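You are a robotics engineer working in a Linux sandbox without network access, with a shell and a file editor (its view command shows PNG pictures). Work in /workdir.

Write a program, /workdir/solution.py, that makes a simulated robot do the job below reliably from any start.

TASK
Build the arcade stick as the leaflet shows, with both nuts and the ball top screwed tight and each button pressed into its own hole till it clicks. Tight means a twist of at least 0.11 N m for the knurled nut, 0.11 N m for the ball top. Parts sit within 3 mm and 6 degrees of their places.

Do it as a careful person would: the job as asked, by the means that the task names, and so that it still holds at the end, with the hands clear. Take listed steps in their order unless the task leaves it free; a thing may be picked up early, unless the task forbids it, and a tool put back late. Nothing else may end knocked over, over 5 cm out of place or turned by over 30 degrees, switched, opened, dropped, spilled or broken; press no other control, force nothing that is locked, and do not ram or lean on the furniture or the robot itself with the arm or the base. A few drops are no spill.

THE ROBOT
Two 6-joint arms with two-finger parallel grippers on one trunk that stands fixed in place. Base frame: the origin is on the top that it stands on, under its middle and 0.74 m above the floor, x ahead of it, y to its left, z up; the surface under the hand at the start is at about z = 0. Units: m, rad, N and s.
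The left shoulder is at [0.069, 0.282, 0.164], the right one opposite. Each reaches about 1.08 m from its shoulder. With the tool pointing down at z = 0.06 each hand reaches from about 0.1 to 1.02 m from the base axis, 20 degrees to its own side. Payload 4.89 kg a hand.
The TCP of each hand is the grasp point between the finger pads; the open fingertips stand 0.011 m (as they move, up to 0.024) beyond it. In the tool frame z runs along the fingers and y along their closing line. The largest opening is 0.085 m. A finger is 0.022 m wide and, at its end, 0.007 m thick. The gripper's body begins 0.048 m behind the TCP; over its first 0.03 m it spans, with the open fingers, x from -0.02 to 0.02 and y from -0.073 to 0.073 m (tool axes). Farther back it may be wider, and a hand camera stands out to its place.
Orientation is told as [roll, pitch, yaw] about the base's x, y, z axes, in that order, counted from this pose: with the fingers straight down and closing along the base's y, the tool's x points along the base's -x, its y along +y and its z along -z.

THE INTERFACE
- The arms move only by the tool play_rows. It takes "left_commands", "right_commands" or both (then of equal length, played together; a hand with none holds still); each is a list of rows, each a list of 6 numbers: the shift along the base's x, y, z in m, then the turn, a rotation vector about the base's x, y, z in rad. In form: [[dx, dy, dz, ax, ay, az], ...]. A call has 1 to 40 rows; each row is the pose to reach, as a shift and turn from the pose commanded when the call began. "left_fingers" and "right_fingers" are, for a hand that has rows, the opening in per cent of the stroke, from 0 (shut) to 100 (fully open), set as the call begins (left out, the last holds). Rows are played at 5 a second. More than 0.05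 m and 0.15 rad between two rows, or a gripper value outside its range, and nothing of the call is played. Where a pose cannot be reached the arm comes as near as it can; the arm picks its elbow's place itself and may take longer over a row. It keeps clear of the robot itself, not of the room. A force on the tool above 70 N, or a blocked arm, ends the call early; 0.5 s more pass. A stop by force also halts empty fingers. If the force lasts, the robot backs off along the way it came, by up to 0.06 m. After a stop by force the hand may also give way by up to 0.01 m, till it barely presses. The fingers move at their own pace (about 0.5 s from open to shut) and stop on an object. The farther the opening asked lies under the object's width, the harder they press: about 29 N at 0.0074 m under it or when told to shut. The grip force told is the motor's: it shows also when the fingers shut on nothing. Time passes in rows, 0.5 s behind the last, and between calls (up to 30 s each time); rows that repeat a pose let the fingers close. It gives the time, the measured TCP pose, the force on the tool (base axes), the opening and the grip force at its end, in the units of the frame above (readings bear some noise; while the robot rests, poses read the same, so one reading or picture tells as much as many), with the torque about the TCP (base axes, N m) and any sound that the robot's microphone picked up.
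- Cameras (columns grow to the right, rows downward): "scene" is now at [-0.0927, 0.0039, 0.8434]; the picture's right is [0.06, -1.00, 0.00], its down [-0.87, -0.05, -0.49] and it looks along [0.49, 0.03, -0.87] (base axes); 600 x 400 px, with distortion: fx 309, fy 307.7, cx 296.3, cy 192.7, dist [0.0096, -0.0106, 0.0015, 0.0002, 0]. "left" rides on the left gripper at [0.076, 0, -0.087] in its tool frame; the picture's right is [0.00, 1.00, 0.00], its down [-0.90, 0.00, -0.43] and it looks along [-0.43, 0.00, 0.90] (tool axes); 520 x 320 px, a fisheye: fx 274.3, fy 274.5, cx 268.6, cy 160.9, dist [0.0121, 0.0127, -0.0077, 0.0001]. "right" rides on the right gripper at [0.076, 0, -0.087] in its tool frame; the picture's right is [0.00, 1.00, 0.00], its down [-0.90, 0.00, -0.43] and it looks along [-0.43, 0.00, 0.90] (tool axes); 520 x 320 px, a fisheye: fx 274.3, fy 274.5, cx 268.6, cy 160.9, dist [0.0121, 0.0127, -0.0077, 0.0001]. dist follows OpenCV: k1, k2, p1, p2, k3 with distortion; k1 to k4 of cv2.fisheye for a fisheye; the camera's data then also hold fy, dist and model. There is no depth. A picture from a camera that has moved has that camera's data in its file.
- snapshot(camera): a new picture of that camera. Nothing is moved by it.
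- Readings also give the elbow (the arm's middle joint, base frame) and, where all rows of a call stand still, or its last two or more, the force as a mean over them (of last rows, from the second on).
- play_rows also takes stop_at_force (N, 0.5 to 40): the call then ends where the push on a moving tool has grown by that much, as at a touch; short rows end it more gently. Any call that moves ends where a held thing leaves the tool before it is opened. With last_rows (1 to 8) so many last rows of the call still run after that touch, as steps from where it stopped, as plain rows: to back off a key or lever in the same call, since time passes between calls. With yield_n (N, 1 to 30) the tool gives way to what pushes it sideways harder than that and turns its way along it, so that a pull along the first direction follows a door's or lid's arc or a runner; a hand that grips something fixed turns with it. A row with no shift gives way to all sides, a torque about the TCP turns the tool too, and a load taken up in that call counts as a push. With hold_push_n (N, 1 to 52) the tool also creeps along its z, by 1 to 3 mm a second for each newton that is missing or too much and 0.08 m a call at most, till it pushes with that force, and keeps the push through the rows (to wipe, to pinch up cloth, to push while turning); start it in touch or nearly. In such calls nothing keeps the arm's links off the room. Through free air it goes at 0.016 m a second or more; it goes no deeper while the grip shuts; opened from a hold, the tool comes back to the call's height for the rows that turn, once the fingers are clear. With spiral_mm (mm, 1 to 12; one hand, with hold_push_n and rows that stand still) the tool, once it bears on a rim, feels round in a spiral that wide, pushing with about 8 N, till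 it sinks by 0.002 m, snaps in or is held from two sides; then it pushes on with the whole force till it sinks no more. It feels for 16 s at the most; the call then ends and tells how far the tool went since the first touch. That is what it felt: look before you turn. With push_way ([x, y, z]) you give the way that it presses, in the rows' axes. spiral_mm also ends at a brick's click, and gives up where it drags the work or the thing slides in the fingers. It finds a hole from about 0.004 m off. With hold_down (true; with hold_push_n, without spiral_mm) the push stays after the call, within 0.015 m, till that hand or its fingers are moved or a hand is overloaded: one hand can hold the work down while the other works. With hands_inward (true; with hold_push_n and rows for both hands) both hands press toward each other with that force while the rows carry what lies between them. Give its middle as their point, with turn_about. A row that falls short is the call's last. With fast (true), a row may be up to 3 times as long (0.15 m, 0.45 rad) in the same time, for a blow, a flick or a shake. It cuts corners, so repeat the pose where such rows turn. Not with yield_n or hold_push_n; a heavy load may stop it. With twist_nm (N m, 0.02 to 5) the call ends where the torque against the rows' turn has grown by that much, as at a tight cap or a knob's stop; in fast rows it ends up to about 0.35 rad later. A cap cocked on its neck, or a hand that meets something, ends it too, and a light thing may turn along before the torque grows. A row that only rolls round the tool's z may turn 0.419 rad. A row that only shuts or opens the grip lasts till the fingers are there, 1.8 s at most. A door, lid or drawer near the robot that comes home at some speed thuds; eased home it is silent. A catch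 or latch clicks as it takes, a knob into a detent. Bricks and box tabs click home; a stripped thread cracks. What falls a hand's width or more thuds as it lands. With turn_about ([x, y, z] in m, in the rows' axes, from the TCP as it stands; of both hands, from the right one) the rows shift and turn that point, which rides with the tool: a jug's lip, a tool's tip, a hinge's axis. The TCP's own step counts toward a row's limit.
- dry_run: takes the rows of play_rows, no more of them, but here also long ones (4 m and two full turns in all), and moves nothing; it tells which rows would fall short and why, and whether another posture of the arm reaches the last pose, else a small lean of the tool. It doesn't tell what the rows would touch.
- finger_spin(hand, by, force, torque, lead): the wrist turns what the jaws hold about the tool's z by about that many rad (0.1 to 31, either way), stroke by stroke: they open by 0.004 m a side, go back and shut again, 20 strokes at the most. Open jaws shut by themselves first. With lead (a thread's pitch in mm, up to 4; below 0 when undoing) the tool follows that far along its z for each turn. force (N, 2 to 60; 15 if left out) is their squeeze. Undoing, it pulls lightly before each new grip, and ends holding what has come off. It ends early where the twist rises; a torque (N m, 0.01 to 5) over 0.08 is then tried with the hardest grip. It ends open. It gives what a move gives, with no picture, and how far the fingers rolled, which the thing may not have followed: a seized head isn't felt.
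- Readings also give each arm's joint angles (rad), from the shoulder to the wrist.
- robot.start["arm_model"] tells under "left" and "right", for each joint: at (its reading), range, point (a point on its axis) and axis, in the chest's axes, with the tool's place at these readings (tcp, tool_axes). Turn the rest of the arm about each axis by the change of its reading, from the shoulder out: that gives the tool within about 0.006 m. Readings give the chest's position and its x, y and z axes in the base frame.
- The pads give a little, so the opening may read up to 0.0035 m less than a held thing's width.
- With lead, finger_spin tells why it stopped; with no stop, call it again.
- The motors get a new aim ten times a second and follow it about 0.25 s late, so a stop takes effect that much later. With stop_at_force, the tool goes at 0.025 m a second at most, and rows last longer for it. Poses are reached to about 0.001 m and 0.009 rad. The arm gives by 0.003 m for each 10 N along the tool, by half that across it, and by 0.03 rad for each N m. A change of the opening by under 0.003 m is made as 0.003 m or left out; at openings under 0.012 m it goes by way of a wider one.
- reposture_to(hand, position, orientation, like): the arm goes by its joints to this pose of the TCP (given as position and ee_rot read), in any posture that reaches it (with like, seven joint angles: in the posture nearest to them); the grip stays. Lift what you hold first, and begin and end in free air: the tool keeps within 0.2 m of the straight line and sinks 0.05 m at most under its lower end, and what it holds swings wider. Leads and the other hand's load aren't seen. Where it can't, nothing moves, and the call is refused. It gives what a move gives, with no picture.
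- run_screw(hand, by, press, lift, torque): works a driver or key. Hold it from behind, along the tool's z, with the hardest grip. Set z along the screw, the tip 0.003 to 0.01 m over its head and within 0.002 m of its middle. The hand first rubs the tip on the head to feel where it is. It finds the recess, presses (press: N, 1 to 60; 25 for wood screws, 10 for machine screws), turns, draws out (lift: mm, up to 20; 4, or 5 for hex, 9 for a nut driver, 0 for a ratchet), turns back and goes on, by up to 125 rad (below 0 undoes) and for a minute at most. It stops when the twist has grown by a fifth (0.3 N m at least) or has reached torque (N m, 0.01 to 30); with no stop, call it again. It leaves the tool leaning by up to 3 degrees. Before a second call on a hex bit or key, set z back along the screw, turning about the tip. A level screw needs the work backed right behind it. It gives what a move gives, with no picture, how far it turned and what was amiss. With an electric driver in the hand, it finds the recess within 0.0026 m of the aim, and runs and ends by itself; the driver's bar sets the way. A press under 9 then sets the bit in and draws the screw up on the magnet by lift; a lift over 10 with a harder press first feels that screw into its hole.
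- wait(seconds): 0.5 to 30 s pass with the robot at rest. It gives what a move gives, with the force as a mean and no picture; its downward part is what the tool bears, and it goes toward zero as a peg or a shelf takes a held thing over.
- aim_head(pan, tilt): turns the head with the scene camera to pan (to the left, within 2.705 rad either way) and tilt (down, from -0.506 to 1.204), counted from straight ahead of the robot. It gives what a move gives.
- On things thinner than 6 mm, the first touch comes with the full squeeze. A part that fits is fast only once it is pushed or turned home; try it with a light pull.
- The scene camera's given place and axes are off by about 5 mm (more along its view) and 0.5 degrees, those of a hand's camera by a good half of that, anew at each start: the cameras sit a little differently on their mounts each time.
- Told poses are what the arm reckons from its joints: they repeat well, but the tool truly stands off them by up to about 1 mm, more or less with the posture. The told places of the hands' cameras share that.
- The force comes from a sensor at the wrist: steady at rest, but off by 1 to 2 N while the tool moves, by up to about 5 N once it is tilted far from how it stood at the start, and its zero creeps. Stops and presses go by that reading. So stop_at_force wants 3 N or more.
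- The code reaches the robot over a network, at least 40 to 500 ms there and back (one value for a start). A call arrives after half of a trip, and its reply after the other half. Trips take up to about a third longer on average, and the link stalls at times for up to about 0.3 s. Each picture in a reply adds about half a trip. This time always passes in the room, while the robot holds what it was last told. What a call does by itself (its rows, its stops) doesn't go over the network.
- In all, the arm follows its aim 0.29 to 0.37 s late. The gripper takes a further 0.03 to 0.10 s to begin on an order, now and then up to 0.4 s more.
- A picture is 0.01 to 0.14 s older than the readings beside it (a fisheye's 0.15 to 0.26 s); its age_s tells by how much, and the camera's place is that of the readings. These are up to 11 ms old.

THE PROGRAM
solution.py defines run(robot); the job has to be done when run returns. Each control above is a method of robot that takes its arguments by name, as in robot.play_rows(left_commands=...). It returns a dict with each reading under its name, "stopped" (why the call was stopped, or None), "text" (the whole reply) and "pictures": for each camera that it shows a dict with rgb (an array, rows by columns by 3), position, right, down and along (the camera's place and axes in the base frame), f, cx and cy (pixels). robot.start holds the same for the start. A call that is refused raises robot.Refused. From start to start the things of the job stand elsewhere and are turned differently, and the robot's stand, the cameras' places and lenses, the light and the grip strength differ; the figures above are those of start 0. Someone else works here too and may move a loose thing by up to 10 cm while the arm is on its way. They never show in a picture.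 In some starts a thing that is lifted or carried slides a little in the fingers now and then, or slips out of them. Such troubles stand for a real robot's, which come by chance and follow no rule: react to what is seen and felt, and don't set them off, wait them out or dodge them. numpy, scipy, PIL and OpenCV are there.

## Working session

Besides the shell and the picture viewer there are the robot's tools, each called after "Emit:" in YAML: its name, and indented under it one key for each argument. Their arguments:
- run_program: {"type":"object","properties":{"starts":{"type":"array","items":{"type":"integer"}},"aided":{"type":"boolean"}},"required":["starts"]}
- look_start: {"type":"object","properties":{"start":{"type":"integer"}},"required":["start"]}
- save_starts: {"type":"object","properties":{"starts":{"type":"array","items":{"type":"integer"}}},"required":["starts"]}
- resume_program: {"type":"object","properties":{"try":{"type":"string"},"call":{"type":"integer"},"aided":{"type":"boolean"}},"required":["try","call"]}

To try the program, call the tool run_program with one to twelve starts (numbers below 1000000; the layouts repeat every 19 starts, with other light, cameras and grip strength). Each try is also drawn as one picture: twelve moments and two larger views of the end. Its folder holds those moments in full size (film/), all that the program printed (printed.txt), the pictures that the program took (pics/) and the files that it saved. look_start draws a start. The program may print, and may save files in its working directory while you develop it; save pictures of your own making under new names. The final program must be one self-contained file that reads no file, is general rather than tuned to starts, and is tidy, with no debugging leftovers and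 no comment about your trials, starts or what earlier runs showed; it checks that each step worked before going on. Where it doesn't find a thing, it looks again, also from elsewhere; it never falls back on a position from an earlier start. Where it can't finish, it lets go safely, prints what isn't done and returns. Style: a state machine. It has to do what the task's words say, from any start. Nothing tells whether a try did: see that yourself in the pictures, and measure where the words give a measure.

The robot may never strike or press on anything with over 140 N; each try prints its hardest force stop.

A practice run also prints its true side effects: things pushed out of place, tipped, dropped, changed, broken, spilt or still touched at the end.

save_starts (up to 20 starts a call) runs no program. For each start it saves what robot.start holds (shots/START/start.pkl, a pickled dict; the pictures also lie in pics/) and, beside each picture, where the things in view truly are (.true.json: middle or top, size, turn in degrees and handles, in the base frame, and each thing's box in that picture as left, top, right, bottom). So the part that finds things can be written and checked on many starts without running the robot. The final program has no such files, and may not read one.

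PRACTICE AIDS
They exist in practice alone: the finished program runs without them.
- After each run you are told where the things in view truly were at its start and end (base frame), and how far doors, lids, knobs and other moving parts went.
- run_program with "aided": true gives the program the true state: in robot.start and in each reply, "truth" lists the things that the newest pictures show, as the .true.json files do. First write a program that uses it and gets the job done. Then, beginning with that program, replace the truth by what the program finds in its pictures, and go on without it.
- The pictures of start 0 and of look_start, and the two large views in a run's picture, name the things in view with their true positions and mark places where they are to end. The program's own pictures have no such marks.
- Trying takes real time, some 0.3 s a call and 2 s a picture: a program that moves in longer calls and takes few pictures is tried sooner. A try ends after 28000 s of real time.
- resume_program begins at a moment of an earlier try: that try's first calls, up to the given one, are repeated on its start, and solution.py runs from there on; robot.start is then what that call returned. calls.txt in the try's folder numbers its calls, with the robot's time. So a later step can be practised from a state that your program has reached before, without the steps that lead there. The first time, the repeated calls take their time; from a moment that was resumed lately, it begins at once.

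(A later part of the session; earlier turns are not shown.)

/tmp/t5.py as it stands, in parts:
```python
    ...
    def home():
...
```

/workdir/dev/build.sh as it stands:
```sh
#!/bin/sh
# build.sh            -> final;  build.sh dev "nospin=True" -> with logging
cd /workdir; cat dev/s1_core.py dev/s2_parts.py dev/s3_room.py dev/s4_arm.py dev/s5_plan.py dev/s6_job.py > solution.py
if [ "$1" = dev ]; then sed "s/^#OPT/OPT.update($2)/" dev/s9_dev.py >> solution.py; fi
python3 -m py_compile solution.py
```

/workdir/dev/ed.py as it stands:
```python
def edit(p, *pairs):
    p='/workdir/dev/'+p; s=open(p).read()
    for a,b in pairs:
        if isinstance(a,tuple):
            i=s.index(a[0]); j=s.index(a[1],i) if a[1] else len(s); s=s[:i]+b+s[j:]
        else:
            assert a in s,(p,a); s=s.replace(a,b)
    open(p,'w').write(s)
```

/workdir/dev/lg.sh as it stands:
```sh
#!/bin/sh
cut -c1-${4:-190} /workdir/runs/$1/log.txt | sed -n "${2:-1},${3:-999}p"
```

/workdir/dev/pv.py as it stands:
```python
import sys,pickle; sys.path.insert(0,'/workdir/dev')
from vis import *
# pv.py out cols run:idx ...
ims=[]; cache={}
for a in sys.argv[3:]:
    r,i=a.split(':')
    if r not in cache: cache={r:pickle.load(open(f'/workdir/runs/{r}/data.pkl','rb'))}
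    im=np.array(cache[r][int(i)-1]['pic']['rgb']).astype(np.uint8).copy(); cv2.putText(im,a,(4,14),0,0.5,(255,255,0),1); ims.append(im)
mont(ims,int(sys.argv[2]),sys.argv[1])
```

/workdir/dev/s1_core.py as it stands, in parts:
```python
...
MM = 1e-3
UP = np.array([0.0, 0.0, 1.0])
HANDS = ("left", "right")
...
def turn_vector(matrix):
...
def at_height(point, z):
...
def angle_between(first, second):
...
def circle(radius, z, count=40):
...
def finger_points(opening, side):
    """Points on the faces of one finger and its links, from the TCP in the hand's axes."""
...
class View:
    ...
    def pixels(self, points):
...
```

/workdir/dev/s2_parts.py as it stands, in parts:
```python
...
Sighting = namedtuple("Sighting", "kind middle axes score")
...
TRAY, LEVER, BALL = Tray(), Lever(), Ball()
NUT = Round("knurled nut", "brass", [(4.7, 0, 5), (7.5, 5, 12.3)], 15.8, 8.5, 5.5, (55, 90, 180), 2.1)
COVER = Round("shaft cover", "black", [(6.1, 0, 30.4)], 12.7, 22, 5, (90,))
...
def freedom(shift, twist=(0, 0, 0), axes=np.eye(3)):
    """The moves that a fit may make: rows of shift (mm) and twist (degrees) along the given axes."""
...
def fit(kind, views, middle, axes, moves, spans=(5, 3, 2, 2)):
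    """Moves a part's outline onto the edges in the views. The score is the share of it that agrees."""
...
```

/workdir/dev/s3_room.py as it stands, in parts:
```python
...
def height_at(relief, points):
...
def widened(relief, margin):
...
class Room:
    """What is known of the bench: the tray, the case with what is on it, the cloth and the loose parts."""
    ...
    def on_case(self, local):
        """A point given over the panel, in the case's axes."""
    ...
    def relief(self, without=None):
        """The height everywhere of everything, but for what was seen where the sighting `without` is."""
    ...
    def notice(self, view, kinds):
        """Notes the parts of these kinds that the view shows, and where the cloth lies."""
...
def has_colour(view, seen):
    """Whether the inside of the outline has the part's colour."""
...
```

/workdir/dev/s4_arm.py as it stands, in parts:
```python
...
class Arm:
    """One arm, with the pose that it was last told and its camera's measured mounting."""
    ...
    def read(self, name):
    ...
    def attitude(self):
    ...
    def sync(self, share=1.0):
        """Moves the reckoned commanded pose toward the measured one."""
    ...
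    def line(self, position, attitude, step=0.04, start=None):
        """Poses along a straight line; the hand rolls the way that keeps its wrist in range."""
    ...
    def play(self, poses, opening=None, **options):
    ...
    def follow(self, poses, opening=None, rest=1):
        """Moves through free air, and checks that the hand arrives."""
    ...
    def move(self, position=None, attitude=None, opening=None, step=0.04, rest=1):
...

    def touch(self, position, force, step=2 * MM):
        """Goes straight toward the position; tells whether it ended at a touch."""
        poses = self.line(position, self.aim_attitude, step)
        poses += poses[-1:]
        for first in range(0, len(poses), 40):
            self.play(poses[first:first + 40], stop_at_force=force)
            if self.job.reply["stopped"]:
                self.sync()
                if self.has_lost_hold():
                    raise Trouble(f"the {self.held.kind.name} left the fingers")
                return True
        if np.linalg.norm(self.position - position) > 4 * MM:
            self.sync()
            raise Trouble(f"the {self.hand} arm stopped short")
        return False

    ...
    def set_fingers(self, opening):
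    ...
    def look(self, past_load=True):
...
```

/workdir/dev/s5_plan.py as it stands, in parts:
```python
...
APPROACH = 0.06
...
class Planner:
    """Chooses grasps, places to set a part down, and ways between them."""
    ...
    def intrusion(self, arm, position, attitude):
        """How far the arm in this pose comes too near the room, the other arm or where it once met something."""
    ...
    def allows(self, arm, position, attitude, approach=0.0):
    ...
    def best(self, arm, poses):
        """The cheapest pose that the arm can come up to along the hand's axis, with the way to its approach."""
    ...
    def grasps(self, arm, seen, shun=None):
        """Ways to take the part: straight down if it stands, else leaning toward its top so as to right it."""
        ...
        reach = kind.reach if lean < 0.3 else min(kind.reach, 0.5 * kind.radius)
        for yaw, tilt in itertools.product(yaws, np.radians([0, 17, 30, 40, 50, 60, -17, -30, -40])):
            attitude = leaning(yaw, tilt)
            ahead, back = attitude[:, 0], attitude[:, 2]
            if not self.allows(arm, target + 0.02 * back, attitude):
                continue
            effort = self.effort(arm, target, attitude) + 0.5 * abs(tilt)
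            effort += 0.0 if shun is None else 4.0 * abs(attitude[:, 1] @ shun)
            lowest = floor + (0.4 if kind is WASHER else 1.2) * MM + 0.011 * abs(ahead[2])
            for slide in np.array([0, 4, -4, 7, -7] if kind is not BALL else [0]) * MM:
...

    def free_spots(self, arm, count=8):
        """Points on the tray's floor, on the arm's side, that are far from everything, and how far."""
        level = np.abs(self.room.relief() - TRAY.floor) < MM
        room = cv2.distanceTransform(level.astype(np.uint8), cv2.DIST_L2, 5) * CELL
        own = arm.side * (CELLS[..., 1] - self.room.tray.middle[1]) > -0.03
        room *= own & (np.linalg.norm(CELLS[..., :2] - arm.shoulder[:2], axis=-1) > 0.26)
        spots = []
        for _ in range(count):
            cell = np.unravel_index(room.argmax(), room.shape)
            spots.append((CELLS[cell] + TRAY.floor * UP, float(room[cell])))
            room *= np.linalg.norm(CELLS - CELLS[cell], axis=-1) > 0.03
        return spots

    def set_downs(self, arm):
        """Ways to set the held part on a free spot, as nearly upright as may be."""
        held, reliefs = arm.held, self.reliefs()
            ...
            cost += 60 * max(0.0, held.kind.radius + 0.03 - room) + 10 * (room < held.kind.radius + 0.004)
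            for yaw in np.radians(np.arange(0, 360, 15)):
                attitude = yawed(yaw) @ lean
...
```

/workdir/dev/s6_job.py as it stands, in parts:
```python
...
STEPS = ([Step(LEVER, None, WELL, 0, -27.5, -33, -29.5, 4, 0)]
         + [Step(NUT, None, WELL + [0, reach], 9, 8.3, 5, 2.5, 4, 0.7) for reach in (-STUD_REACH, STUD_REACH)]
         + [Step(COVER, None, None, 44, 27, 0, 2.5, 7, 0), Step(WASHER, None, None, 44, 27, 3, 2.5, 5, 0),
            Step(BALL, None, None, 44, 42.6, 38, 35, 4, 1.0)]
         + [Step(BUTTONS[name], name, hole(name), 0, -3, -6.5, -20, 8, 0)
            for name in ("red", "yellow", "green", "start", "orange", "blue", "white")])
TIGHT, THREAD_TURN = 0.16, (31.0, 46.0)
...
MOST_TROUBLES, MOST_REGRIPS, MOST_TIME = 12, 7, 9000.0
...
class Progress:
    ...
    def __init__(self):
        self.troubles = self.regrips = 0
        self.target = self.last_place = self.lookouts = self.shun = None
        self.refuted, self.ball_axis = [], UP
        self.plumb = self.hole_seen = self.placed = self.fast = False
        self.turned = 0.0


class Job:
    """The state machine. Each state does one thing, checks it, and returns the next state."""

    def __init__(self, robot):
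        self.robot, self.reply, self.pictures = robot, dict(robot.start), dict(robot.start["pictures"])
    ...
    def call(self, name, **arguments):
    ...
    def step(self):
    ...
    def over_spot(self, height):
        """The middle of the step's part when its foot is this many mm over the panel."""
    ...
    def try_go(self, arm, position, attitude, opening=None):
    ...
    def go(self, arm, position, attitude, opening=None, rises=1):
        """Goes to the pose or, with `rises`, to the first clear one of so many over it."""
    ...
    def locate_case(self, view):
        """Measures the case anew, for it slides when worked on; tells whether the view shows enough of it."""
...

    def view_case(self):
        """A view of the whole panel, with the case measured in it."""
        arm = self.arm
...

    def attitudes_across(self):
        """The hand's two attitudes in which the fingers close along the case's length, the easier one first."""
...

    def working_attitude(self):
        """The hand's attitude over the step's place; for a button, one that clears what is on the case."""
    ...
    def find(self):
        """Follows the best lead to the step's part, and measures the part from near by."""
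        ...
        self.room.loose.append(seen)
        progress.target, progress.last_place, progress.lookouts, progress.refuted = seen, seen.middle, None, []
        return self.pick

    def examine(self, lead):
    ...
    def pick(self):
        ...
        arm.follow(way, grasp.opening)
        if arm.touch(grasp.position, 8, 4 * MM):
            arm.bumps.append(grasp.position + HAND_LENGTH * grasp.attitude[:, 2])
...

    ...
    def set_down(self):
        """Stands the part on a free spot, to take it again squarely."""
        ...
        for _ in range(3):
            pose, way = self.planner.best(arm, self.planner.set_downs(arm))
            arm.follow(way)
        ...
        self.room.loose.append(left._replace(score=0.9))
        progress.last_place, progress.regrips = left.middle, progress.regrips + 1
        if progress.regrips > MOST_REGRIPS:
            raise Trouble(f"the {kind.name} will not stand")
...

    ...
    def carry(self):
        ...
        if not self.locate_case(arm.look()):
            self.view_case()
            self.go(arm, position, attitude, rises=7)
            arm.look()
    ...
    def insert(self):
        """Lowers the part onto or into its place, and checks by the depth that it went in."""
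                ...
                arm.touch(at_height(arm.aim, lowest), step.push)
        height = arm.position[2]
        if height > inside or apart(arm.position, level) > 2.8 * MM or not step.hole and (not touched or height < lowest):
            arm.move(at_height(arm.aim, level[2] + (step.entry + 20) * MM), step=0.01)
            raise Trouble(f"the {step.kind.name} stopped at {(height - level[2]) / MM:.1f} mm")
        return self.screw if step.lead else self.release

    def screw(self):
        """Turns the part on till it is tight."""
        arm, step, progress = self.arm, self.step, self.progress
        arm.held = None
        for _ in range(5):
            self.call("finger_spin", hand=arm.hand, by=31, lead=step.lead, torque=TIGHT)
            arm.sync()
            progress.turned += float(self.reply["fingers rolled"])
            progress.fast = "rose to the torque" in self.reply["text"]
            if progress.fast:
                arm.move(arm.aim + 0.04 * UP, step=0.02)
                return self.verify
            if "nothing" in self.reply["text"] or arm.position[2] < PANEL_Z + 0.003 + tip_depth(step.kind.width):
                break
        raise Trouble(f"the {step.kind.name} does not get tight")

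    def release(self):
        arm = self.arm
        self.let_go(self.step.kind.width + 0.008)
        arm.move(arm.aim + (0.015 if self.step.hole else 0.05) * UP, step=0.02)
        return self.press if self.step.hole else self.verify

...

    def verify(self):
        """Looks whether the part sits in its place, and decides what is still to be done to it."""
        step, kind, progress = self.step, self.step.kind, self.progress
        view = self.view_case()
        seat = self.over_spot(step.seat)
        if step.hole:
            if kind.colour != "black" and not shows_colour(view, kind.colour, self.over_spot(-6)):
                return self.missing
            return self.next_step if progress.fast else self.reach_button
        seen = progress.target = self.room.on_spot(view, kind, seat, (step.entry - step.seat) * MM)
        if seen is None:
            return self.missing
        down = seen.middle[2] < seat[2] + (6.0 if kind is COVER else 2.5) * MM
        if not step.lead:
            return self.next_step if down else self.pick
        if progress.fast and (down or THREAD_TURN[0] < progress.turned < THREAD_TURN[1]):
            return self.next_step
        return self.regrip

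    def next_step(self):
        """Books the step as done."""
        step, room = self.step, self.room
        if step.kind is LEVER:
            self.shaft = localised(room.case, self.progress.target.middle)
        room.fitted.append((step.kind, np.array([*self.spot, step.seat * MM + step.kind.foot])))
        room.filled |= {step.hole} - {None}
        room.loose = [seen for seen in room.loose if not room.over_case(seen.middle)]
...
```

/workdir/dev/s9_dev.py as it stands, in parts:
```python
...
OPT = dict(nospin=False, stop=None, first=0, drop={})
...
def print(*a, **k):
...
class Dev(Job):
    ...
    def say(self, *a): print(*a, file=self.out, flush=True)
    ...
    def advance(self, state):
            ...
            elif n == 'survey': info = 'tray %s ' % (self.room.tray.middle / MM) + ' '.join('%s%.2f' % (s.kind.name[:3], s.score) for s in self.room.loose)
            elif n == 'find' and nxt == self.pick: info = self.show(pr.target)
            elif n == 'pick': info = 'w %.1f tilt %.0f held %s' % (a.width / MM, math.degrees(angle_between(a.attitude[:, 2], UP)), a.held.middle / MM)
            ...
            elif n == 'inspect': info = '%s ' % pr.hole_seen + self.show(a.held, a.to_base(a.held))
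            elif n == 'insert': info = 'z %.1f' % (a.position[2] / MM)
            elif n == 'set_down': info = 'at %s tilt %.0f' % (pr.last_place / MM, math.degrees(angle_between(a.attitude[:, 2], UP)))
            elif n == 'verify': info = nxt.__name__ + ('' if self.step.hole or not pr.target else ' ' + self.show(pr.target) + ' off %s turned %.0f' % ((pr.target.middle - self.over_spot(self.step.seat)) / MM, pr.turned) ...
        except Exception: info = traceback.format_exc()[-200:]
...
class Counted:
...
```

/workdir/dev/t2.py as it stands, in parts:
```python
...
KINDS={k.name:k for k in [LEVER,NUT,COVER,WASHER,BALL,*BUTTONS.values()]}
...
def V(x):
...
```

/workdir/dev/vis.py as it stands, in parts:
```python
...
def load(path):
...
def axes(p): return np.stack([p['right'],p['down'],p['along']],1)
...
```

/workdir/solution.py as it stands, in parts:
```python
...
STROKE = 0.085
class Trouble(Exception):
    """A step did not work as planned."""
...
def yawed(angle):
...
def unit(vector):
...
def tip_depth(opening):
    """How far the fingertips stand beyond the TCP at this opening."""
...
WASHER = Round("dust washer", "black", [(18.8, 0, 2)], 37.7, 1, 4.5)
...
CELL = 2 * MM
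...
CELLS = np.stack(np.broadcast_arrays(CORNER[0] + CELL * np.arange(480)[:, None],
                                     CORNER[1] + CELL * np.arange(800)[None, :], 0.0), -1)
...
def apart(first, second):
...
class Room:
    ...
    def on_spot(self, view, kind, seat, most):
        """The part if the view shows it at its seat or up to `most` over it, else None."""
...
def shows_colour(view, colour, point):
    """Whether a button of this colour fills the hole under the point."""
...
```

```bash
cd /workdir; python3 dev/pv.py /tmp/a.png 2 013_start13:28 013_start13:23 013_start12:31 013_start12:62; dev/lg.sh 013_start18 28 62 170
```

```text
177 t422 p39 c0 verify next_step knurled nut [271.3 -37.5  62.3] ax [  0   0 100] s0.85 err [0.3 0.5 0.3] tilt 0 off [0.3 0.2 0.7] turned 37
187 t434 p42 c6 find knurled nut [204.3 130.5  12.7] ax [-72 -69   0] s0.57 err [ 0.3 -0.5 -0.3] tilt 90
193 t449 p42 c0 pick w 15.0 tilt 17 held [  1.9   0.  -22.1]
200 t464 p43 c2 set_down at [274.3 144.   14.6] tilt 64
210 t477 p46 c6 find knurled nut [275.6 144.2  11.4] ax [  0   0 100] s0.81 err [-0.4  0.2 -0.6] tilt 0
216 t491 p46 c1 pick w 15.0 tilt 0 held [ -0.2  -0.  -21.7]
219 t494 p47 c0 carry w 15.0 dx 0.2 knurled nut [  0.    0.  -21.7] ax [  0   0 100] s0.72 err [ 0.3 -0.3 -0.5] tilt 0
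    row 7 (left hand): touch z 88.3 w 15.0 F [0.2 0.  0.3]
224 t501 p47 c0 insert z 88.3
    [] rolled 19.024 z 84.9 w 24.5 F [ 0.3 -0.3  0.2]
    [] rolled 15.708 z 81.8 w 24.5 F [ 0.8 -0.5 -0.2]
    ['stopped: the twist at the wrist rose to the torque asked for'] rolled 2.478 z 80.9 w 24.5 F [ 0.3 -0.5 -0.1]
232 t653 p48 c0 verify next_step knurled nut [349.8 -36.9  62.4] ax [  0   0 100] s0.81 err [-0.2  0.1  0.4] tilt 0 off [-0.1  0.   0.7] turned 37
242 t665 p51 c4 find shaft cover [206.  248.7  20.4] ax [  0   0 100] s0.57 err [ 0.  -0.3  0.4] tilt 0
248 t678 p51 c0 pick w 12.9 tilt 30 held [ 11.    0.  -25.7]
    row 11 (left hand): touch z 47.9 w 12.9 F [-0.6 -1.   0.2]
255 t690 p52 c2 set_down at [275.4 143.3  20.2] tilt 30
265 t700 p55 c4 find shaft cover [275.4 143.2  20.4] ax [  0   0 100] s0.86 err [-0.6  0.2  0.4] tilt 0
271 t713 p55 c1 pick w 12.9 tilt 17 held [  1.6   0.  -26.4]
    row 11 (left hand): touch z 45.6 w 12.9 F [-0.2 -0.9  0.2]
278 t724 p56 c2 set_down at [274.5 143.3  19.9] tilt 17
288 t735 p59 c5 find shaft cover [274.3 143.3  20.4] ax [  0   0 100] s0.83 err [-0.7  0.3  0.4] tilt 0
294 t748 p59 c1 pick w 12.3 tilt 17 held [  1.5   0.  -26.1]
    row 12 (left hand): touch z 45.8 w 12.3 F [ 0.6 -0.9  0.7]
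301 t759 p60 c1 set_down at [274.7 144.1  20.4] tilt 17
311 t770 p63 c5 find shaft cover [274.9 143.8  20.4] ax [  0   0 100] s0.85 err [-0.1 -0.2  0.4] tilt 0
317 t783 p63 c1 pick w 12.3 tilt 17 held [  1.7  -0.  -26.1]
    row 11 (left hand): touch z 46.1 w 12.3 F [ 0.2 -0.4  0.6]
324 t794 p64 c2 set_down at [274.7 143.3  20.6] tilt 17
334 t804 p67 c5 find shaft cover [274.7 143.4  20.4] ax [  0   0 100] s0.82 err [-0.3  0.4  0.4] tilt 0
340 t817 p67 c1 pick w 12.3 tilt 17 held [  2.1   0.  -25.8]
    row 11 (left hand): touch z 45.6 w 12.3 F [ 0.3 -0.4 -0.5]
347 t828 p68 c2 set_down at [274.6 143.3  20.3] tilt 17
357 t839 p71 c5 find shaft cover [274.9 143.4  20.4] ax [  0   0 100] s0.88 err [-0.1  0.4  0.4] tilt 0
363 t852 p71 c1 pick w 12.3 tilt 17 held [  2.2  -0.  -26.3]
```

```bash
cd /workdir; for r in 11 16 2 5; do echo == $r; grep -B6 -A1 "TROUBLE" runs/013_start$r/log.txt | grep -v "find\|verify" | cut -c1-180; done
```

```text
== 11
    [] rolled 18.85 z 80.5 w 24.8 F [ 0.4  0.5 -0.5]
    ['stopped: the twist at the wrist rose to the torque asked for'] rolled 0.017 z 79.7 w 24.8 F [ 0.5  0.4 -0.3]
232 t600 p44 c1 pick w 13.2 tilt 0 held [  0.2  -0.  -26.5]
235 t603 p45 c0 carry w 13.2 dx 0.1 shaft cover [  0.3   0.  -26.5] ax [  0   0 100] s0.31 err [-0.4 -0.5  0.5] tilt 0
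241 t616 p45 c0 insert TROUBLE  the shaft cover stopped at 2.9 mm
    row 11 (left hand): touch z 46.9 w 13.2 F [0.3 0.4 0.6]
== 16
    [] rolled 15.708 z 81.7 w 24.3 F [ 0.2  0.7 -0.1]
    ['stopped: the twist at the wrist rose to the torque asked for'] rolled 3.159 z 80.1 w 24.3 F [ 0.   0.5 -0.3]
195 t593 p41 c1 pick w 12.5 tilt 0 held [  0.1  -0.  -26.4]
198 t596 p42 c0 carry w 12.5 dx -0.1 shaft cover [ -0.    0.  -26.4] ax [  0   0 100] s0.57 err [ 0.1  0.5 -0.9] tilt 1
204 t609 p42 c0 insert TROUBLE  the shaft cover stopped at 2.1 mm
    row 12 (left hand): touch z 45.9 w 12.5 F [0.5 0.8 0.8]
== 2
105 t201 p26 c1 pick w 15.6 tilt 0 held [  0.2  -0.  -21.4]
108 t204 p27 c0 carry w 15.2 dx 0.4 knurled nut [  0.6   0.  -21.4] ax [  0   0 100] s0.37 err [ 1.2  0.2 -1.2] tilt 0
    row 8 (left hand): touch z 86.9 w 15.2 F [-0.4 -0.2  1.5]
113 t213 p27 c0 insert z 86.9
    [] rolled 19.024 z 83.8 w 24.4 F [-0.6 -0.3 -0.2]
    [] rolled 15.708 z 80.4 w 24.4 F [0.  0.1 0.1]
115 t337 p27 c0 screw TROUBLE  the knurled nut does not get tight
--
513 t1380 p88 c0 insert z 87.5
    row 9 (right hand): touch z 85.6 w 0.0 F [-0.5  0.2  1. ]
    heard: snap z 84.6 w 0.0 F [-5.1 -4.  30.6]
524 t1398 p88 c0 press 
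545 t1427 p92 c0 pick TROUBLE  the fingers closed to 0.0 mm on the white button
558 p95 refuted white button [ 245.1 -388.4   13. ] ax [  0   0 100] s0.61 err [-19.9  66.6   0. ] tilt 0
== 5
    [] rolled 19.024 z 84.8 w 24.4 F [0.  0.3 0.3]
    [] rolled 18.85 z 83.5 w 24.4 F [-0.1 -0.1  0.5]
    ['stopped: the twist at the wrist rose to the torque asked for'] rolled 0.017 z 83.1 w 24.4 F [-0.2  0.2  0. ]
    row 16 (left hand): the force on the tool passed its limit at 70 N (the readings are from after the stop) z 34.9 w 26.0 F [0.3 1.  0. ]
131 t392 p31 c1 pick TROUBLE  something is in the way to the knurled nut
--
418 t1238 p82 c0 insert z 87.8
    row 8 (right hand): touch z 86.1 w 0.0 F [-0.5  0.8  0. ]
    heard: snap z 85.2 w 0.0 F [-1.9  0.  15.8]
429 t1257 p82 c0 press 
446 t1288 p86 c1 pick TROUBLE  the fingers closed to 0.0 mm on the green button
457 p89 refuted green button [ 490.7 -314.7   18.2] ax [  0   0 100] s0.63 err [ 18.7 -49.7   0.2] tilt 0
```

View /tmp/a.png

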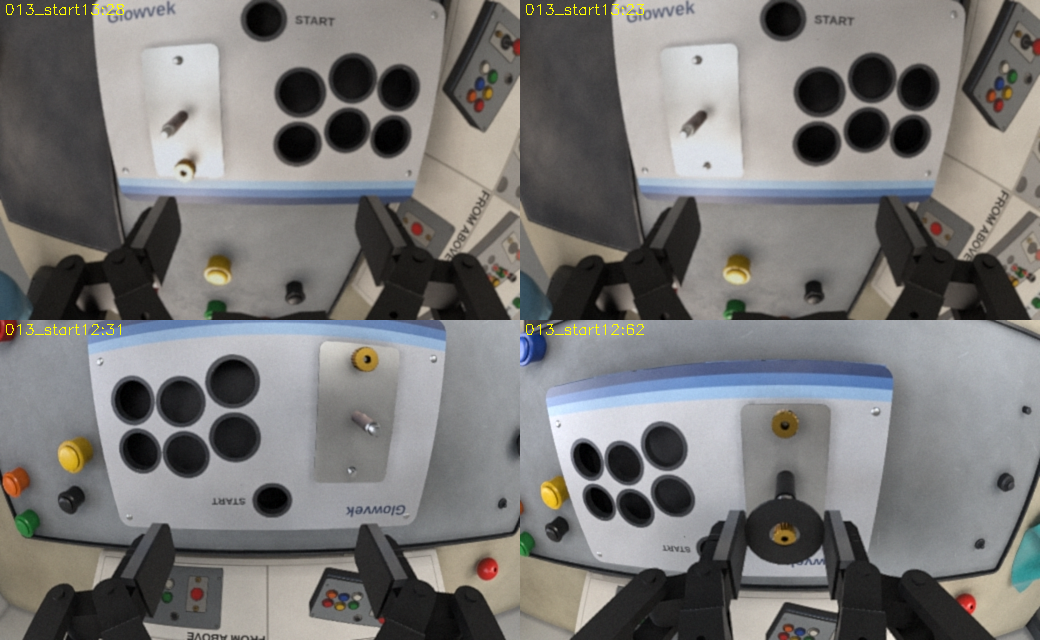

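```bash
cd /workdir; grep -A7 "TROUBLE" runs/013_start2/log.txt | head -8 | cut -c1-180; grep -B4 -A6 "something is in" runs/013_start5/log.txt | cut -c1-180;  grep -h "carry" runs/013_start*/log.txt | awk '{print $7,$9,$10,$11}' | sort -k3 | awk '{k=$3" "$4; w[k]=w[k]" "$1"/"$2} END{for(k in w) print k, w[k]}' | cut -c1-260
```

```text
115 t337 p27 c0 screw TROUBLE  the knurled nut does not get tight
119 t343 p28 c0 verify regrip knurled nut [271.1  61.2  62.3] ax [  0   0 100] s0.67 err [ 0.1 -0.8  0.3] tilt 0 off [-0.   0.   0.6] turned 35
    ['stopped: the twist at the wrist rose to the torque asked for'] rolled 2.496 z 83.1 w 24.4 F [0.2 0.1 0. ]
128 t384 p29 c0 verify next_step knurled nut [271.3  61.9  61.3] ax [  0   0 100] s0.70 err [ 0.3 -0.1 -0.7] tilt 0 off [ 0.1  0.2 -0.3] turned 37
138 t401 p32 c6 find knurled nut [270.4 261.5  11.4] ax [  0   0 100] s0.84 err [ 0.4 -0.5 -0.6] tilt 0
144 t416 p32 c1 pick w 16.1 tilt 0 held [  0.   -0.  -21.3]
147 t419 p33 c0 carry w 16.1 dx -0.3 knurled nut [ -0.2  -0.  -21.3] ax [  0   0 100] s0.46 err [1.  0.2 0.2] tilt 0
    row 7 (left hand): touch z 87.9 w 15.6 F [-0.5 -0.4  1.5]
    ['stopped: the twist at the wrist rose to the torque asked for'] rolled 0.017 z 83.1 w 24.4 F [-0.2  0.2  0. ]
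118 t364 p28 c0 verify next_step knurled nut [321.2  11.5  62.2] ax [  0   0 100] s0.78 err [ 0.2 -0.5  0.2] tilt 0 off [0.1 0.2 0.6] turned 38
128 t382 p31 c6 find knurled nut [237.5 164.6  11.4] ax [  0   0 100] s0.72 err [ 0.5 -0.4 -0.6] tilt 0
    row 16 (left hand): the force on the tool passed its limit at 70 N (the readings are from after the stop) z 34.9 w 26.0 F [0.3 1.  0. ]
131 t392 p31 c1 pick TROUBLE  something is in the way to the knurled nut
144 t411 p34 c5 find knurled nut [237.1 164.4  11.4] ax [  0   0 100] s0.83 err [ 0.1 -0.6 -0.6] tilt 0
150 t428 p34 c1 pick w 15.2 tilt 17 held [  1.2  -0.  -22.6]
157 t443 p35 c1 set_down at [434.1 162.2  11. ] tilt 17
167 t457 p38 c5 find knurled nut [434.3 161.7  11.4] ax [  0   0 100] s0.73 err [ 0.3 -0.3 -0.6] tilt 0
173 t472 p38 c1 pick w 15.6 tilt 0 held [ -0.1   0.  -21.7]
176 t475 p39 c0 carry w 15.6 dx -0.1 knurled nut [ -0.2   0.  -21.7] ax [  0   0 100] s0.63 err [ 0.6  0.1 -0.2] tilt 0
knurled nut  15.0/0.2 15.0/0.2 15.2/0.4 15.2/0.4 15.2/0.5 15.2/0.5 15.2/0.9 15.2/0.9 15.2/1.1 15.2/1.1 15.2/1.6 15.5/-0.1 15.6/-0.1 15.6/0.1 15.6/0.3 15.6/0.7 15.6/0.8 15.6/1.0 15.6/1.0 15.7/1.1 15.7/1.1 15.8/0.5 16.1/-0.3 16.3/0.2 16.4/-0.3 16.4/-0.5 16.4/0.8
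lever unit  8.7/-0.2 8.7/-0.4 8.7/-0.5 8.8/-0.1 8.8/-0.1 8.8/-0.4 8.8/-0.4 8.8/-0.5 8.8/-0.6 8.8/0.3 8.8/0.5 8.9/-0.1
start button  26.8/0.0 26.8/0.4 26.8/0.7 26.9/0.8 27.1/0.2 27.2/0.3 27.3/-0.4 27.3/0.7 27.4/0.1
red button  32.7/0.2 32.8/-0.3 33.1/0.1 33.1/0.3 33.2/0.2 33.3/-0.3 33.3/-0.5 33.3/-0.5 33.3/-0.9
stopped short  the/arm
ball top  33.6/-0.1 34.3/0.5 34.6/-0.0 34.7/-0.0 34.7/-0.1 34.7/-0.6 34.8/-0.3 34.8/0.2 34.8/0.9
yellow button  32.7/-0.2 32.7/-0.4 32.8/-0.3 32.8/-0.5 32.8/0.1 32.9/0.1 33.1/-0.1 33.3/-0.4 33.3/-0.8
shaft cover  12.4/-0.0 12.5/-0.1 12.5/-0.1 12.5/1.0 12.9/0.2 12.9/0.4 13.1/0.3 13.2/-0.6 13.2/0.0 13.2/0.1 13.2/0.2 13.3/0.0
dust washer  36.3/0.2 36.4/0.1 36.4/0.1 36.4/0.2 36.5/-0.0 36.5/0.8 38.3/0.4 38.4/0.3 38.5/-0.2 38.5/0.6
white button  32.7/-0.7 32.7/-0.9 32.8/-0.1 32.8/-0.2 32.8/-1.9 32.8/0.2 32.9/-0.3 33.2/0.1 33.3/-1.9
blue button  32.7/-0.4 32.8/-0.0 32.8/-0.2 32.8/-0.5 33.1/-0.1 33.1/-0.1 33.2/-0.5 33.3/-0.3 33.3/-0.5
green button  32.7/-0.4 32.7/-1.1 32.8/-0.6 32.8/0.4 32.8/0.7 33.1/-0.1 33.1/0.5 33.2/-0.5 33.3/-0.6
orange button  32.7/-0.7 32.7/0.2 32.8/-0.2 32.8/0.0 32.9/0.7 33.2/0.1 33.3/-0.2 33.3/-0.5 33.3/0.1
```

```bash
cd /workdir; grep -h survey runs/013_start5/log.txt | cut -c1-60; for r in 2 6 10 11 12 13 14 15 16 17 18; do grep -h survey runs/013_start$r/log.txt | cut -d' ' -f6-11 | cut -d']' -f1 | tr '\n' ' '; echo $r; done; cat > /tmp/t6.py <<'EOF'
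exec(open('/workdir/dev/t2.py').read())
import types
def setup(r,i):
    d=pickle.load(open(f'runs/{r}/data.pkl','rb')); x=d[i]
    st=pickle.load(open(f'shots/{int(r.split("start")[1])%19}/start.pkl','rb'))
    job=types.SimpleNamespace(reply=st)
    arms=[Arm(job,h) for h in HANDS]
    for a in arms: a.can=lambda *a,**k: True
    room=Room(Sighting(TRAY,*x['tray'],1.0),x['case'],[a.shoulder for a in arms]); P=Planner(room,arms)
    for a in arms: a.aim,a.aim_attitude=P.home(a),np.eye(3)
    return d,room,arms,P
if __name__=='__main__':
    d,room,arms,P=setup('013_start18',58)
    s=Sighting(COVER,np.array([.2745,.1433,.0204]),np.eye(3),1.0)
    G=sorted(P.grasps(arms[0],s),key=lambda g:g.cost)
    for g in G[:5]: print(g.cost,g.position/MM,math.degrees(angle_between(g.attitude[:,2],UP)),P.allows(arms[0],g.position,g.attitude,APPROACH))
    print(arms[0].shoulder)
    for z in (0.03,0.05,0.07,0.09,0.11): print(z,P.intrusion(arms[0],at_height(s.middle,z),np.eye(3)))
    for i in (52,53,54): room.notice(V(d[i]),list(KINDS.values())[2:])
    for l in room.loose: print(l.kind.name,l.middle/MM,l.axes[:,2],l.score)
EOF
python3 /tmp/t6.py
```

```text
29 t57 p9 c9 survey tray [372.1 -50.    0. ] gre0.89 ora0.89
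58 t115 p18 c8 survey tray [371.2 -50.7   0. ] gre0.89 ora0.
tray [317.1   2.2  tray [319.8  -0.8   2
tray [368.7 -48.6   0. tray [371.3 -50.7   0. 6
tray [372.6 -52.    tray [371.9 -49.5   0. 10
tray [365.7   1.  tray [371.2   0.2  11
tray [369.9   0.3  tray [369.6  -0.2   12
tray [368.1 -49.3   0. tray [372.2 -50.9   0. 13
tray [369.6  -0.3   tray [371.8   0.1  14
tray [366.7 -49.3   0. tray [370.2 -49.5   0. 15
tray [363.8 -50.    tray [366.3 -50.8   0. 16
tray [370.2 -49.2   0. tray [367.9 -50.9   0. 17
tray [319.6 -98.4   0. tray [ 319.  -100.4  18
0.014961066558816424 [274.5 143.3  46.7] 0.0 False
0.01935315704605122 [274.5 143.3  46.7] 8.537736462515939e-07 False
0.030417493993036213 [274.5 143.3  46.7] 0.0 False
0.037650346834742686 [274.5 143.3  46.7] 8.537736462515939e-07 False
0.05310677426896251 [274.5 143.3  46.7] 0.0 False
[0.1 0.4 0.2]
0.03 0.0
0.05 0.0
0.07 0.0
0.09 0.0
0.11 0.003764751213646944
ball top [431.  225.7  20.4] [0. 0. 1.] 0.7982090966008287
shaft cover [275.4 143.   20.4] [0. 0. 1.] 0.8377383652809427
dust washer [330. 200.  18.] [0. 0. 1.] 0.9291260226419923
red button [428.4 224.3  20.6] [ 0.  -1.   0.2] 0.6402510766741122
```

```bash
cd /workdir; ls runs/013_start18/ runs/013_start18/film | head -30; grep -n "left the" runs/013_start18/log.txt | cut -c1-200; dev/lg.sh 013_start18 20 27 170
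```

```text
runs/013_start18/:
calls.txt
data.pkl
film
film.png
log.txt
pics
printed.txt
solution.py

runs/013_start18/film:
00_0s.png
01_37s.png
02_74s.png
03_111s.png
04_160s.png
05_227s.png
06_337s.png
07_621s.png
08_851s.png
09_1050s.png
10_1226s.png
11_1379s.png
12:    row 4 (left hand): the held thing left the tool z 83.5 w 0.0 F [-0.1 -0.6 -0.5]
13:101 t165 p26 c1 pick TROUBLE  the left arm stopped short (stopped in row 4 (left hand): the held thing left the tool; the commanded pose is
148 t244 p34 c2 set_down at [274.2 138.   11.4] tilt 17
158 t255 p37 c6 find knurled nut [274.1 138.1  11.4] ax [  0   0 100] s0.77 err [ 0.1  0.1 -0.6] tilt 0
164 t269 p37 c1 pick w 15.0 tilt 0 held [ -0.1   0.  -21.2]
167 t271 p38 c0 carry w 15.0 dx 0.2 knurled nut [  0.1   0.  -21.2] ax [  0   0 100] s0.49 err [ 0.3  0.5 -0.1] tilt 0
    row 7 (left hand): touch z 88.0 w 15.0 F [ 0.2 -0.2  0.5]
170 t276 p38 c0 insert z 88.0
    [] rolled 19.199 z 84.2 w 24.5 F [ 0.7 -0.2 -0.1]
    ['stopped: the twist at the wrist rose to the torque asked for'] rolled 18.134 z 79.8 w 24.5 F [ 0.4  0.1 -0.5]
```

View /workdir/runs/013_start18/film.png

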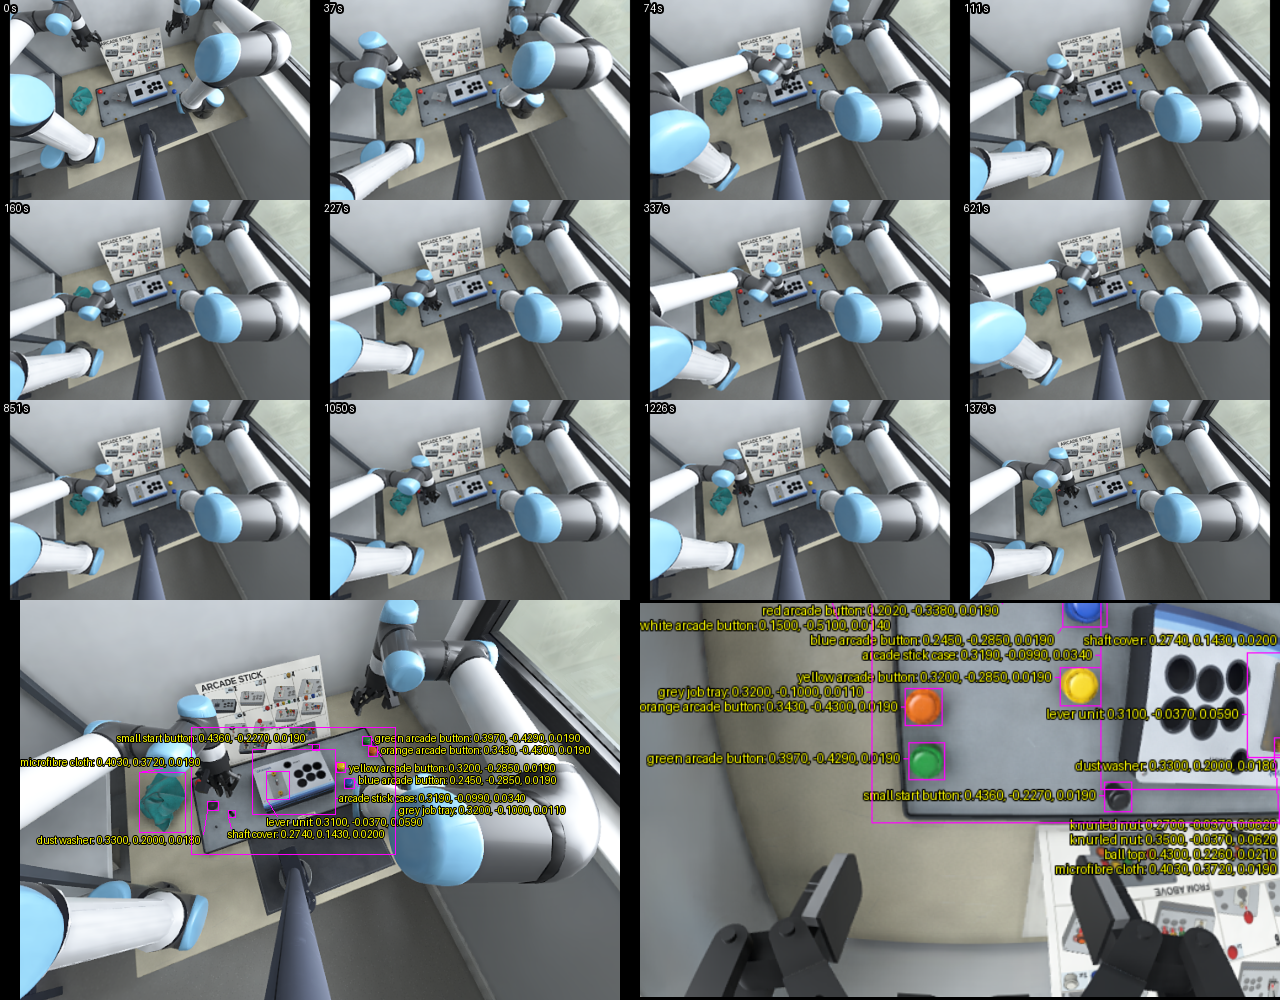

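```bash
cd /workdir; sed -n '129,132p' runs/013_start5/calls.txt | cut -c1-250; cat > /tmp/t7.py <<'EOF'
exec(open('/tmp/t6.py').read().split("if __name__")[0])
d,room,arms,P=setup('013_start5',30)
x=d[30]; print(x['pos']/MM, math.degrees(math.atan2(x['att'][1,0],x['att'][0,0])), x['w'], np.degrees(turn_vector(room.tray.axes)), room.tray.middle/MM)
v=V(x); p=at_height(x['pos'],0.0332)
im=cv2.resize(v.rgb.astype(np.uint8),None,fx=3,fy=3,interpolation=cv2.INTER_CUBIC)
for s in (1,-1):
    pts=p+finger_points(0.0258,s)[:15]@x['att'].T; print((pts/MM)[[0,2,12,14]], height_at(widened(room.relief(),0.002),pts)/MM)
    for q in v.pixels(at_height(pts.T,np.full(15,0.0115)).T): cv2.circle(im,tuple((q*3+1).astype(int)),2,(255,0,0),-1)
cv2.imwrite('/tmp/a.png',im[200:800,400:1200,::-1])
d,room,arms,P=setup('013_start13',27)
x=d[27]; v=V(x); step=STEPS[1]; seat=room.on_case([*step.spot,step.seat*MM+NUT.foot])
for rise in (0,3,6):
    s=fit(NUT,[v],seat+rise*MM*UP,np.eye(3),freedom((.4,.4,3)),(4,3,2)); print((s.middle-seat)/MM,s.score,has_colour(v,s))
EOF
python3 /tmp/t7.py
```

```text
129 385.2 s dry_run
130 387.9 s play_rows
131 392.2 s play_rows
132 395.0 s play_rows
[260.5 160.6  90.3] -9.682986737710912 0.026 [0.  0.  0.2] [371.2 -50.7   0. ]
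[[245.3 176.2  13.4]
 [246.5 183.1  13.4]
 [266.1 172.7   7. ]
 [267.2 179.6   7. ]] [5.2 5.2 5.2 5.2 5.2 5.2 5.2 5.2 5.2 5.2 5.2 5.2 5.2 5.2 5.2]
[[241.  150.8  13.5]
 [239.8 143.9  13.5]
 [261.7 147.3   7. ]
 [260.6 140.4   7. ]] [5.2 5.2 5.2 5.2 5.2 5.2 5.2 5.2 5.2 5.2 5.2 5.2 5.2 5.2 5.2]
[-0.2  0.1  1.4] 0.19482273018008484 False
[-0.2  0.1  1.8] 0.20678983525317135 False
[-0.2  0.2  2.4] 0.2172925976317614 False
```

```bash
cd /workdir; cat > /tmp/e.py <<'EOF'
import sys; sys.path.insert(0,'/workdir/dev')
from ed import edit
edit('s5_plan.py', (('    def free_spots(', '    def set_downs'), '''    def free_spots(self, arm, count=8):
        """Points on the tray's floor, open to the hand from straight above, and how far each is from everything."""
        level = np.abs(self.room.relief() - TRAY.floor) < MM
        room = cv2.distanceTransform(level.astype(np.uint8), cv2.DIST_L2, 5) * CELL
        room *= arm.side * (CELLS[..., 1] - self.room.tray.middle[1]) > -0.03
        spots = []
        while len(spots) < count and room.any():
            cell = np.unravel_index(room.argmax(), room.shape)
            if all(self.allows(arm, CELLS[cell] + shift, np.eye(3)) for shift in (0.03 * UP, *circle(0.008, 0.12, 4))):
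                spots.append((CELLS[cell] + TRAY.floor * UP, float(room[cell])))
                room *= np.linalg.norm(CELLS - CELLS[cell], axis=-1) > 0.03
            room *= np.linalg.norm(CELLS - CELLS[cell], axis=-1) > 0.01
        return spots

'''),
 ('''    def set_downs(self, arm):
        """Ways to set the held part on a free spot, as nearly upright as may be."""''','''    def set_downs(self, arm, used):
        """Ways to set the held part on a free spot, as nearly upright as may be; spots often `used` count less."""'''),
 ('''            for yaw in np.radians(np.arange(0, 360, 15)):''','''            cost += 0.7 * max(0, sum(apart(spot, old) < 0.02 for old in used) - 1)
            for yaw in np.radians(np.arange(0, 360, 15)):'''),
 ("(0.4 if kind is WASHER else 1.2) * MM", "(0.4 if kind is WASHER else 1.5) * MM"))
edit('s6_job.py',
 ("        self.troubles = self.regrips = 0\n", "        self.troubles = 0\n"),
 ("self.refuted, self.ball_axis = [], UP", "self.refuted, self.set_downs, self.ball_axis = [], [], UP"),
 ("self.planner.set_downs(arm))", "self.planner.set_downs(arm, progress.set_downs))"),
 ('''        progress.last_place, progress.regrips = left.middle, progress.regrips + 1
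        if progress.regrips > MOST_REGRIPS:''','''        progress.last_place = left.middle
        progress.set_downs.append(left.middle)
        if len(progress.set_downs) > MOST_REGRIPS:'''),
 ('''        if arm.touch(grasp.position, 8, 4 * MM):''','''        if arm.touch(grasp.position, 8, 4 * MM, gentle=0.010):'''),
 (('    def view_case(self)', '    def attitudes_across'), '''    def case_views(self):
        """Views of the whole panel, one after the other, with the case measured in each."""
        arm, shown = self.arm, False
        for height, attitude in itertools.product((0.15, 0.19), self.attitudes_across()):
            position = at_height(self.room.case, height) + 0.03 * attitude[:, 0]
            if self.try_go(arm, position, attitude, None if arm.held else STROKE):
                view = arm.look()
                if self.locate_case(view):
                    shown = True
                    yield view
        if not shown:
            raise Trouble("the case is not in sight")

'''),
 ("            self.view_case()\n", "            next(self.case_views())\n"),
 ('''progress.lookouts, progress.refuted = seen, seen.middle, None, []
        return self.pick''','''progress.lookouts, progress.refuted = seen, seen.middle, None, []
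        in_place = np.linalg.norm(seen.middle - self.over_spot(self.step.seat)) < 3 * MM and seen.axes[2, 2] > 0.9
        return self.judge if in_place else self.pick'''),
 (('        height = arm.position[2]\n', '            arm.move(at_height(arm.aim, level[2] + (step.entry + 20)'), '''        height = arm.position[2]
        beside = not touched or height < lowest or apart(arm.position, level) > 3.5 * MM
        if height > inside or step.lead and beside:
'''),
 (('    def screw(self)', '    def release'), '''    def screw(self):
        """Turns the part on till it is tight."""
        arm, step, progress = self.arm, self.step, self.progress
        arm.held, height = None, arm.position[2]
        for _ in range(4):
            self.call("finger_spin", hand=arm.hand, by=31, lead=step.lead, torque=TIGHT)
            arm.sync()
            rolled, text = float(self.reply["fingers rolled"]), self.reply["text"]
            progress.turned += rolled
            progress.fast = "rose to the torque" in text
            if progress.fast:
                arm.move(arm.aim + 0.04 * UP, step=0.02)
                return self.verify
            if "nothing" in text or progress.turned > 1.5 * THREAD_TURN[1]:
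                break
            height -= min(rolled, THREAD_TURN[1] - progress.turned + rolled) * step.lead * MM / (2 * math.pi)
            if arm.position[2] < height - MM:
                arm.move(at_height(arm.aim, height))
        raise Trouble(f"the {step.kind.name} does not get tight")

'''),
 (('    def verify(self)', '    def next_step'), '''    def verify(self):
        """Looks, if need be from several sides, whether the part is at its place."""
        step, kind, progress = self.step, self.step.kind, self.progress
        for view in self.case_views():
            if step.hole and (kind.colour == "black" or shows_colour(view, kind.colour, self.over_spot(-6))):
                return self.judge
            if not step.hole:
                progress.target = self.room.on_spot(view, kind, self.over_spot(step.seat), (step.entry - step.seat) * MM)
                if progress.target or progress.is_screwed_home():
                    return self.judge
        return self.missing

    def judge(self):
        """Decides what is still to be done to a part that is at its place."""
        step, progress = self.step, self.progress
        progress.placed = True
        if step.hole:
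            return self.next_step if progress.fast else self.reach_button
        if progress.is_screwed_home():
            return self.next_step
        down = progress.target.middle[2] < self.over_spot(step.seat + (6.0 if step.kind is COVER else 2.5))[2]
        if step.lead:
            return self.next_step if down and progress.fast else self.regrip
        return self.next_step if down else self.pick

'''),
 ('''        self.turned = 0.0

''','''        self.turned = 0.0

    def is_screwed_home(self):
        """Whether the part got tight after as many turns as its thread has."""
        return self.fast and THREAD_TURN[0] < self.turned < THREAD_TURN[1]

'''),
)
edit('s4_arm.py', (('    def touch(self', '        poses += poses[-1:]'), '''    def touch(self, position, force, step=2 * MM, gentle=0.0):
        """Goes straight toward the position, the last `gentle` m slowly; tells whether it ended at a touch."""
        near = (position + gentle * unit(self.aim - position), self.aim_attitude)
        poses = self.line(*near, step) + self.line(position, self.aim_attitude, 1.3 * MM, near)
'''), ("        poses += poses[-1:]\n        for first in range(0, len(poses), 40)", "        for first in range(0, len(poses), 40)"))
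edit('s9_dev.py', ("info = nxt.__name__ + ('' if self.step.hole or not pr.target else", "info = nxt.__name__ + ('' if self.step.hole or not pr.target else"),
 ("elif n == 'insert':", "elif n == 'judge' and nxt != self.next_step: info = nxt.__name__\n            elif n == 'insert':"),
 ("nxt == self.pick: info", "nxt in (self.pick, self.judge): info"))
EOF
python3 /tmp/e.py; grep -n "def touch" -A14 dev/s4_arm.py
cat > dev/x1.py <<'EOF'

class X(Dev):
    """experiments"""
    def truthof(self, word):
        self.call('snapshot', camera=self.arm.hand)
        return [(t['centre'], t['yaw'], t['tilt']) for t in self.reply['truth'] if word in t['name']]
    def carry(self):
        if MODE == 'washer' and self.step.kind is WASHER: return self.flat
        return super().carry()
    def flat(self):
        arm = self.arm; self.set_down()
        for trial, (gap, close, push, extra) in enumerate([(0.006, 0.035, None, 0), (0.006, 0.0, None, 0), (0.006, 0.035, 4, 0), (0.006, 0.035, None, 1.0), (0.006, 0.035, None, -1.0), (0.006, 0.035, None, 2.0), (0.010, 0.0, None, 0.5)]):
            self.progress.set_downs = []
            self.find(); seen = self.progress.target
            grasp, way = self.planner.best(arm, self.planner.grasps(arm, seen))
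            op = WASHER.width + gap
            arm.follow(way, op)
            t = arm.touch(grasp.position - 0.005 * UP, 3, 4 * MM, gentle=0.014); z0 = arm.position[2]
            if extra: arm.move(arm.aim + extra * MM * UP, rest=2)
            z1 = arm.position[2]; F = arm.read('contact_force')
            if push: arm.play([(arm.aim, arm.aim_attitude)] * 5, close, hold_push_n=push); arm.sync()
            else: arm.set_fingers(close)
            w1, z2, F2 = arm.width, arm.position[2], arm.read('contact_force')
            if w1 > 0.03 and close: arm.set_fingers(0.0)
            w2 = arm.width; arm.sync()
            try: arm.move(arm.aim + 0.03 * UP, step=0.01)
            except Trouble as e: self.say('lost', e)
            self.say('TRIAL', (gap, close, push, extra), 'touch', t, 'z %.1f %.1f %.1f (grasp %.1f) w %.1f %.1f %.1f' % (z0 / MM, z1 / MM, z2 / MM, grasp.position[2] / MM, w1 / MM, w2 / MM, arm.width / MM), F, F2, self.truthof('washer'), arm.position / MM)
            if arm.width > 0.03: arm.move(at_height(arm.aim, z0 + 0.001), step=0.005, rest=2)
            arm.set_fingers(0.05); arm.move(arm.aim + 0.05 * UP)
            self.progress.refuted = []
        return None
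    def verify(self):
        step, arm = self.step, self.arm
        if MODE == 'tight' and step.lead:
            word = 'nut' if step.kind is NUT else 'ball'
            super().verify()
            pos = at_height(self.over_spot(0), self.over_spot(step.seat)[2] + step.kind.level - step.kind.reach + tip_depth(step.kind.width) + 0.001)
            self.go(arm, pos + 0.04 * UP, self.working_attitude(), step.kind.width + 0.012, rises=4); arm.touch(pos, 6, 4 * MM)
            self.say('before', self.truthof(word)[:2])
            t0 = arm.read('ft_torque')[2]; arm.set_fingers(0.0); out = []
            sign = -1 if SIGN > 0 else 1
            for k in range(14):
                arm.play([(arm.aim, yawed(sign * 0.012) @ arm.aim_attitude)] * 2)
                tq = arm.read('ft_torque')[2] - t0; out.append('%.2f' % tq)
                if k % 2: out.append(str([int(y) for c, y, _ in self.truthof(word) if c[2] > 0.05]))
                if abs(tq) > 0.24: break
            self.say('TWIST', sign, ' '.join(out)); arm.set_fingers(step.kind.width + 0.01); arm.sync(); arm.move(arm.aim + 0.04 * UP)
            return self.next_step
        return super().verify()
def run(robot):
    global MODE, SIGN
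    MODE, SIGN, OPT['first'] = TABLE[round(robot.start['left_position'][0], 3)]
    job = X(Counted(robot))
    try: job.run()
    finally: pickle.dump(job.log, open('data.pkl', 'wb'))
EOF
cat > dev/table.py <<'EOF'
import pickle,sys
T=eval(sys.argv[1]); out={round(pickle.load(open(f'/workdir/shots/{k}/start.pkl','rb'))['left_position'][0],3):v for k,v in T.items()}
assert len(out)==len(T); print('TABLE =',out)
EOF
dev/build.sh dev ""; cat dev/x1.py >> solution.py; python3 dev/table.py "{0:('washer',0,[4]),1:('washer',0,[4]),7:('tight',1,[0,1,5]),8:('tight',-1,[0,1,5])}" >> solution.py; tail -1 solution.py; python3 -m py_compile solution.py
```

```text
167:    def touch(self, position, force, step=2 * MM, gentle=0.0):
168-        """Goes straight toward the position, the last `gentle` m slowly; tells whether it ended at a touch."""
169-        near = (position + gentle * unit(self.aim - position), self.aim_attitude)
170-        poses = self.line(*near, step) + self.line(position, self.aim_attitude, 1.3 * MM, near)
171-        for first in range(0, len(poses), 40):
172-            self.play(poses[first:first + 40], stop_at_force=force)
173-            if self.job.reply["stopped"]:
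174-                self.sync()
175-                if self.has_lost_hold():
176-                    raise Trouble(f"the {self.held.kind.name} left the fingers")
177-                return True
178-        if np.linalg.norm(self.position - position) > 4 * MM:
179-            self.sync()
180-            raise Trouble(f"the {self.hand} arm stopped short")
181-        return False
TABLE = {0.554: ('washer', 0, [4]), 0.603: ('washer', 0, [4]), 0.528: ('tight', 1, [0, 1, 5]), 0.507: ('tight', -1, [0, 1, 5])}
```

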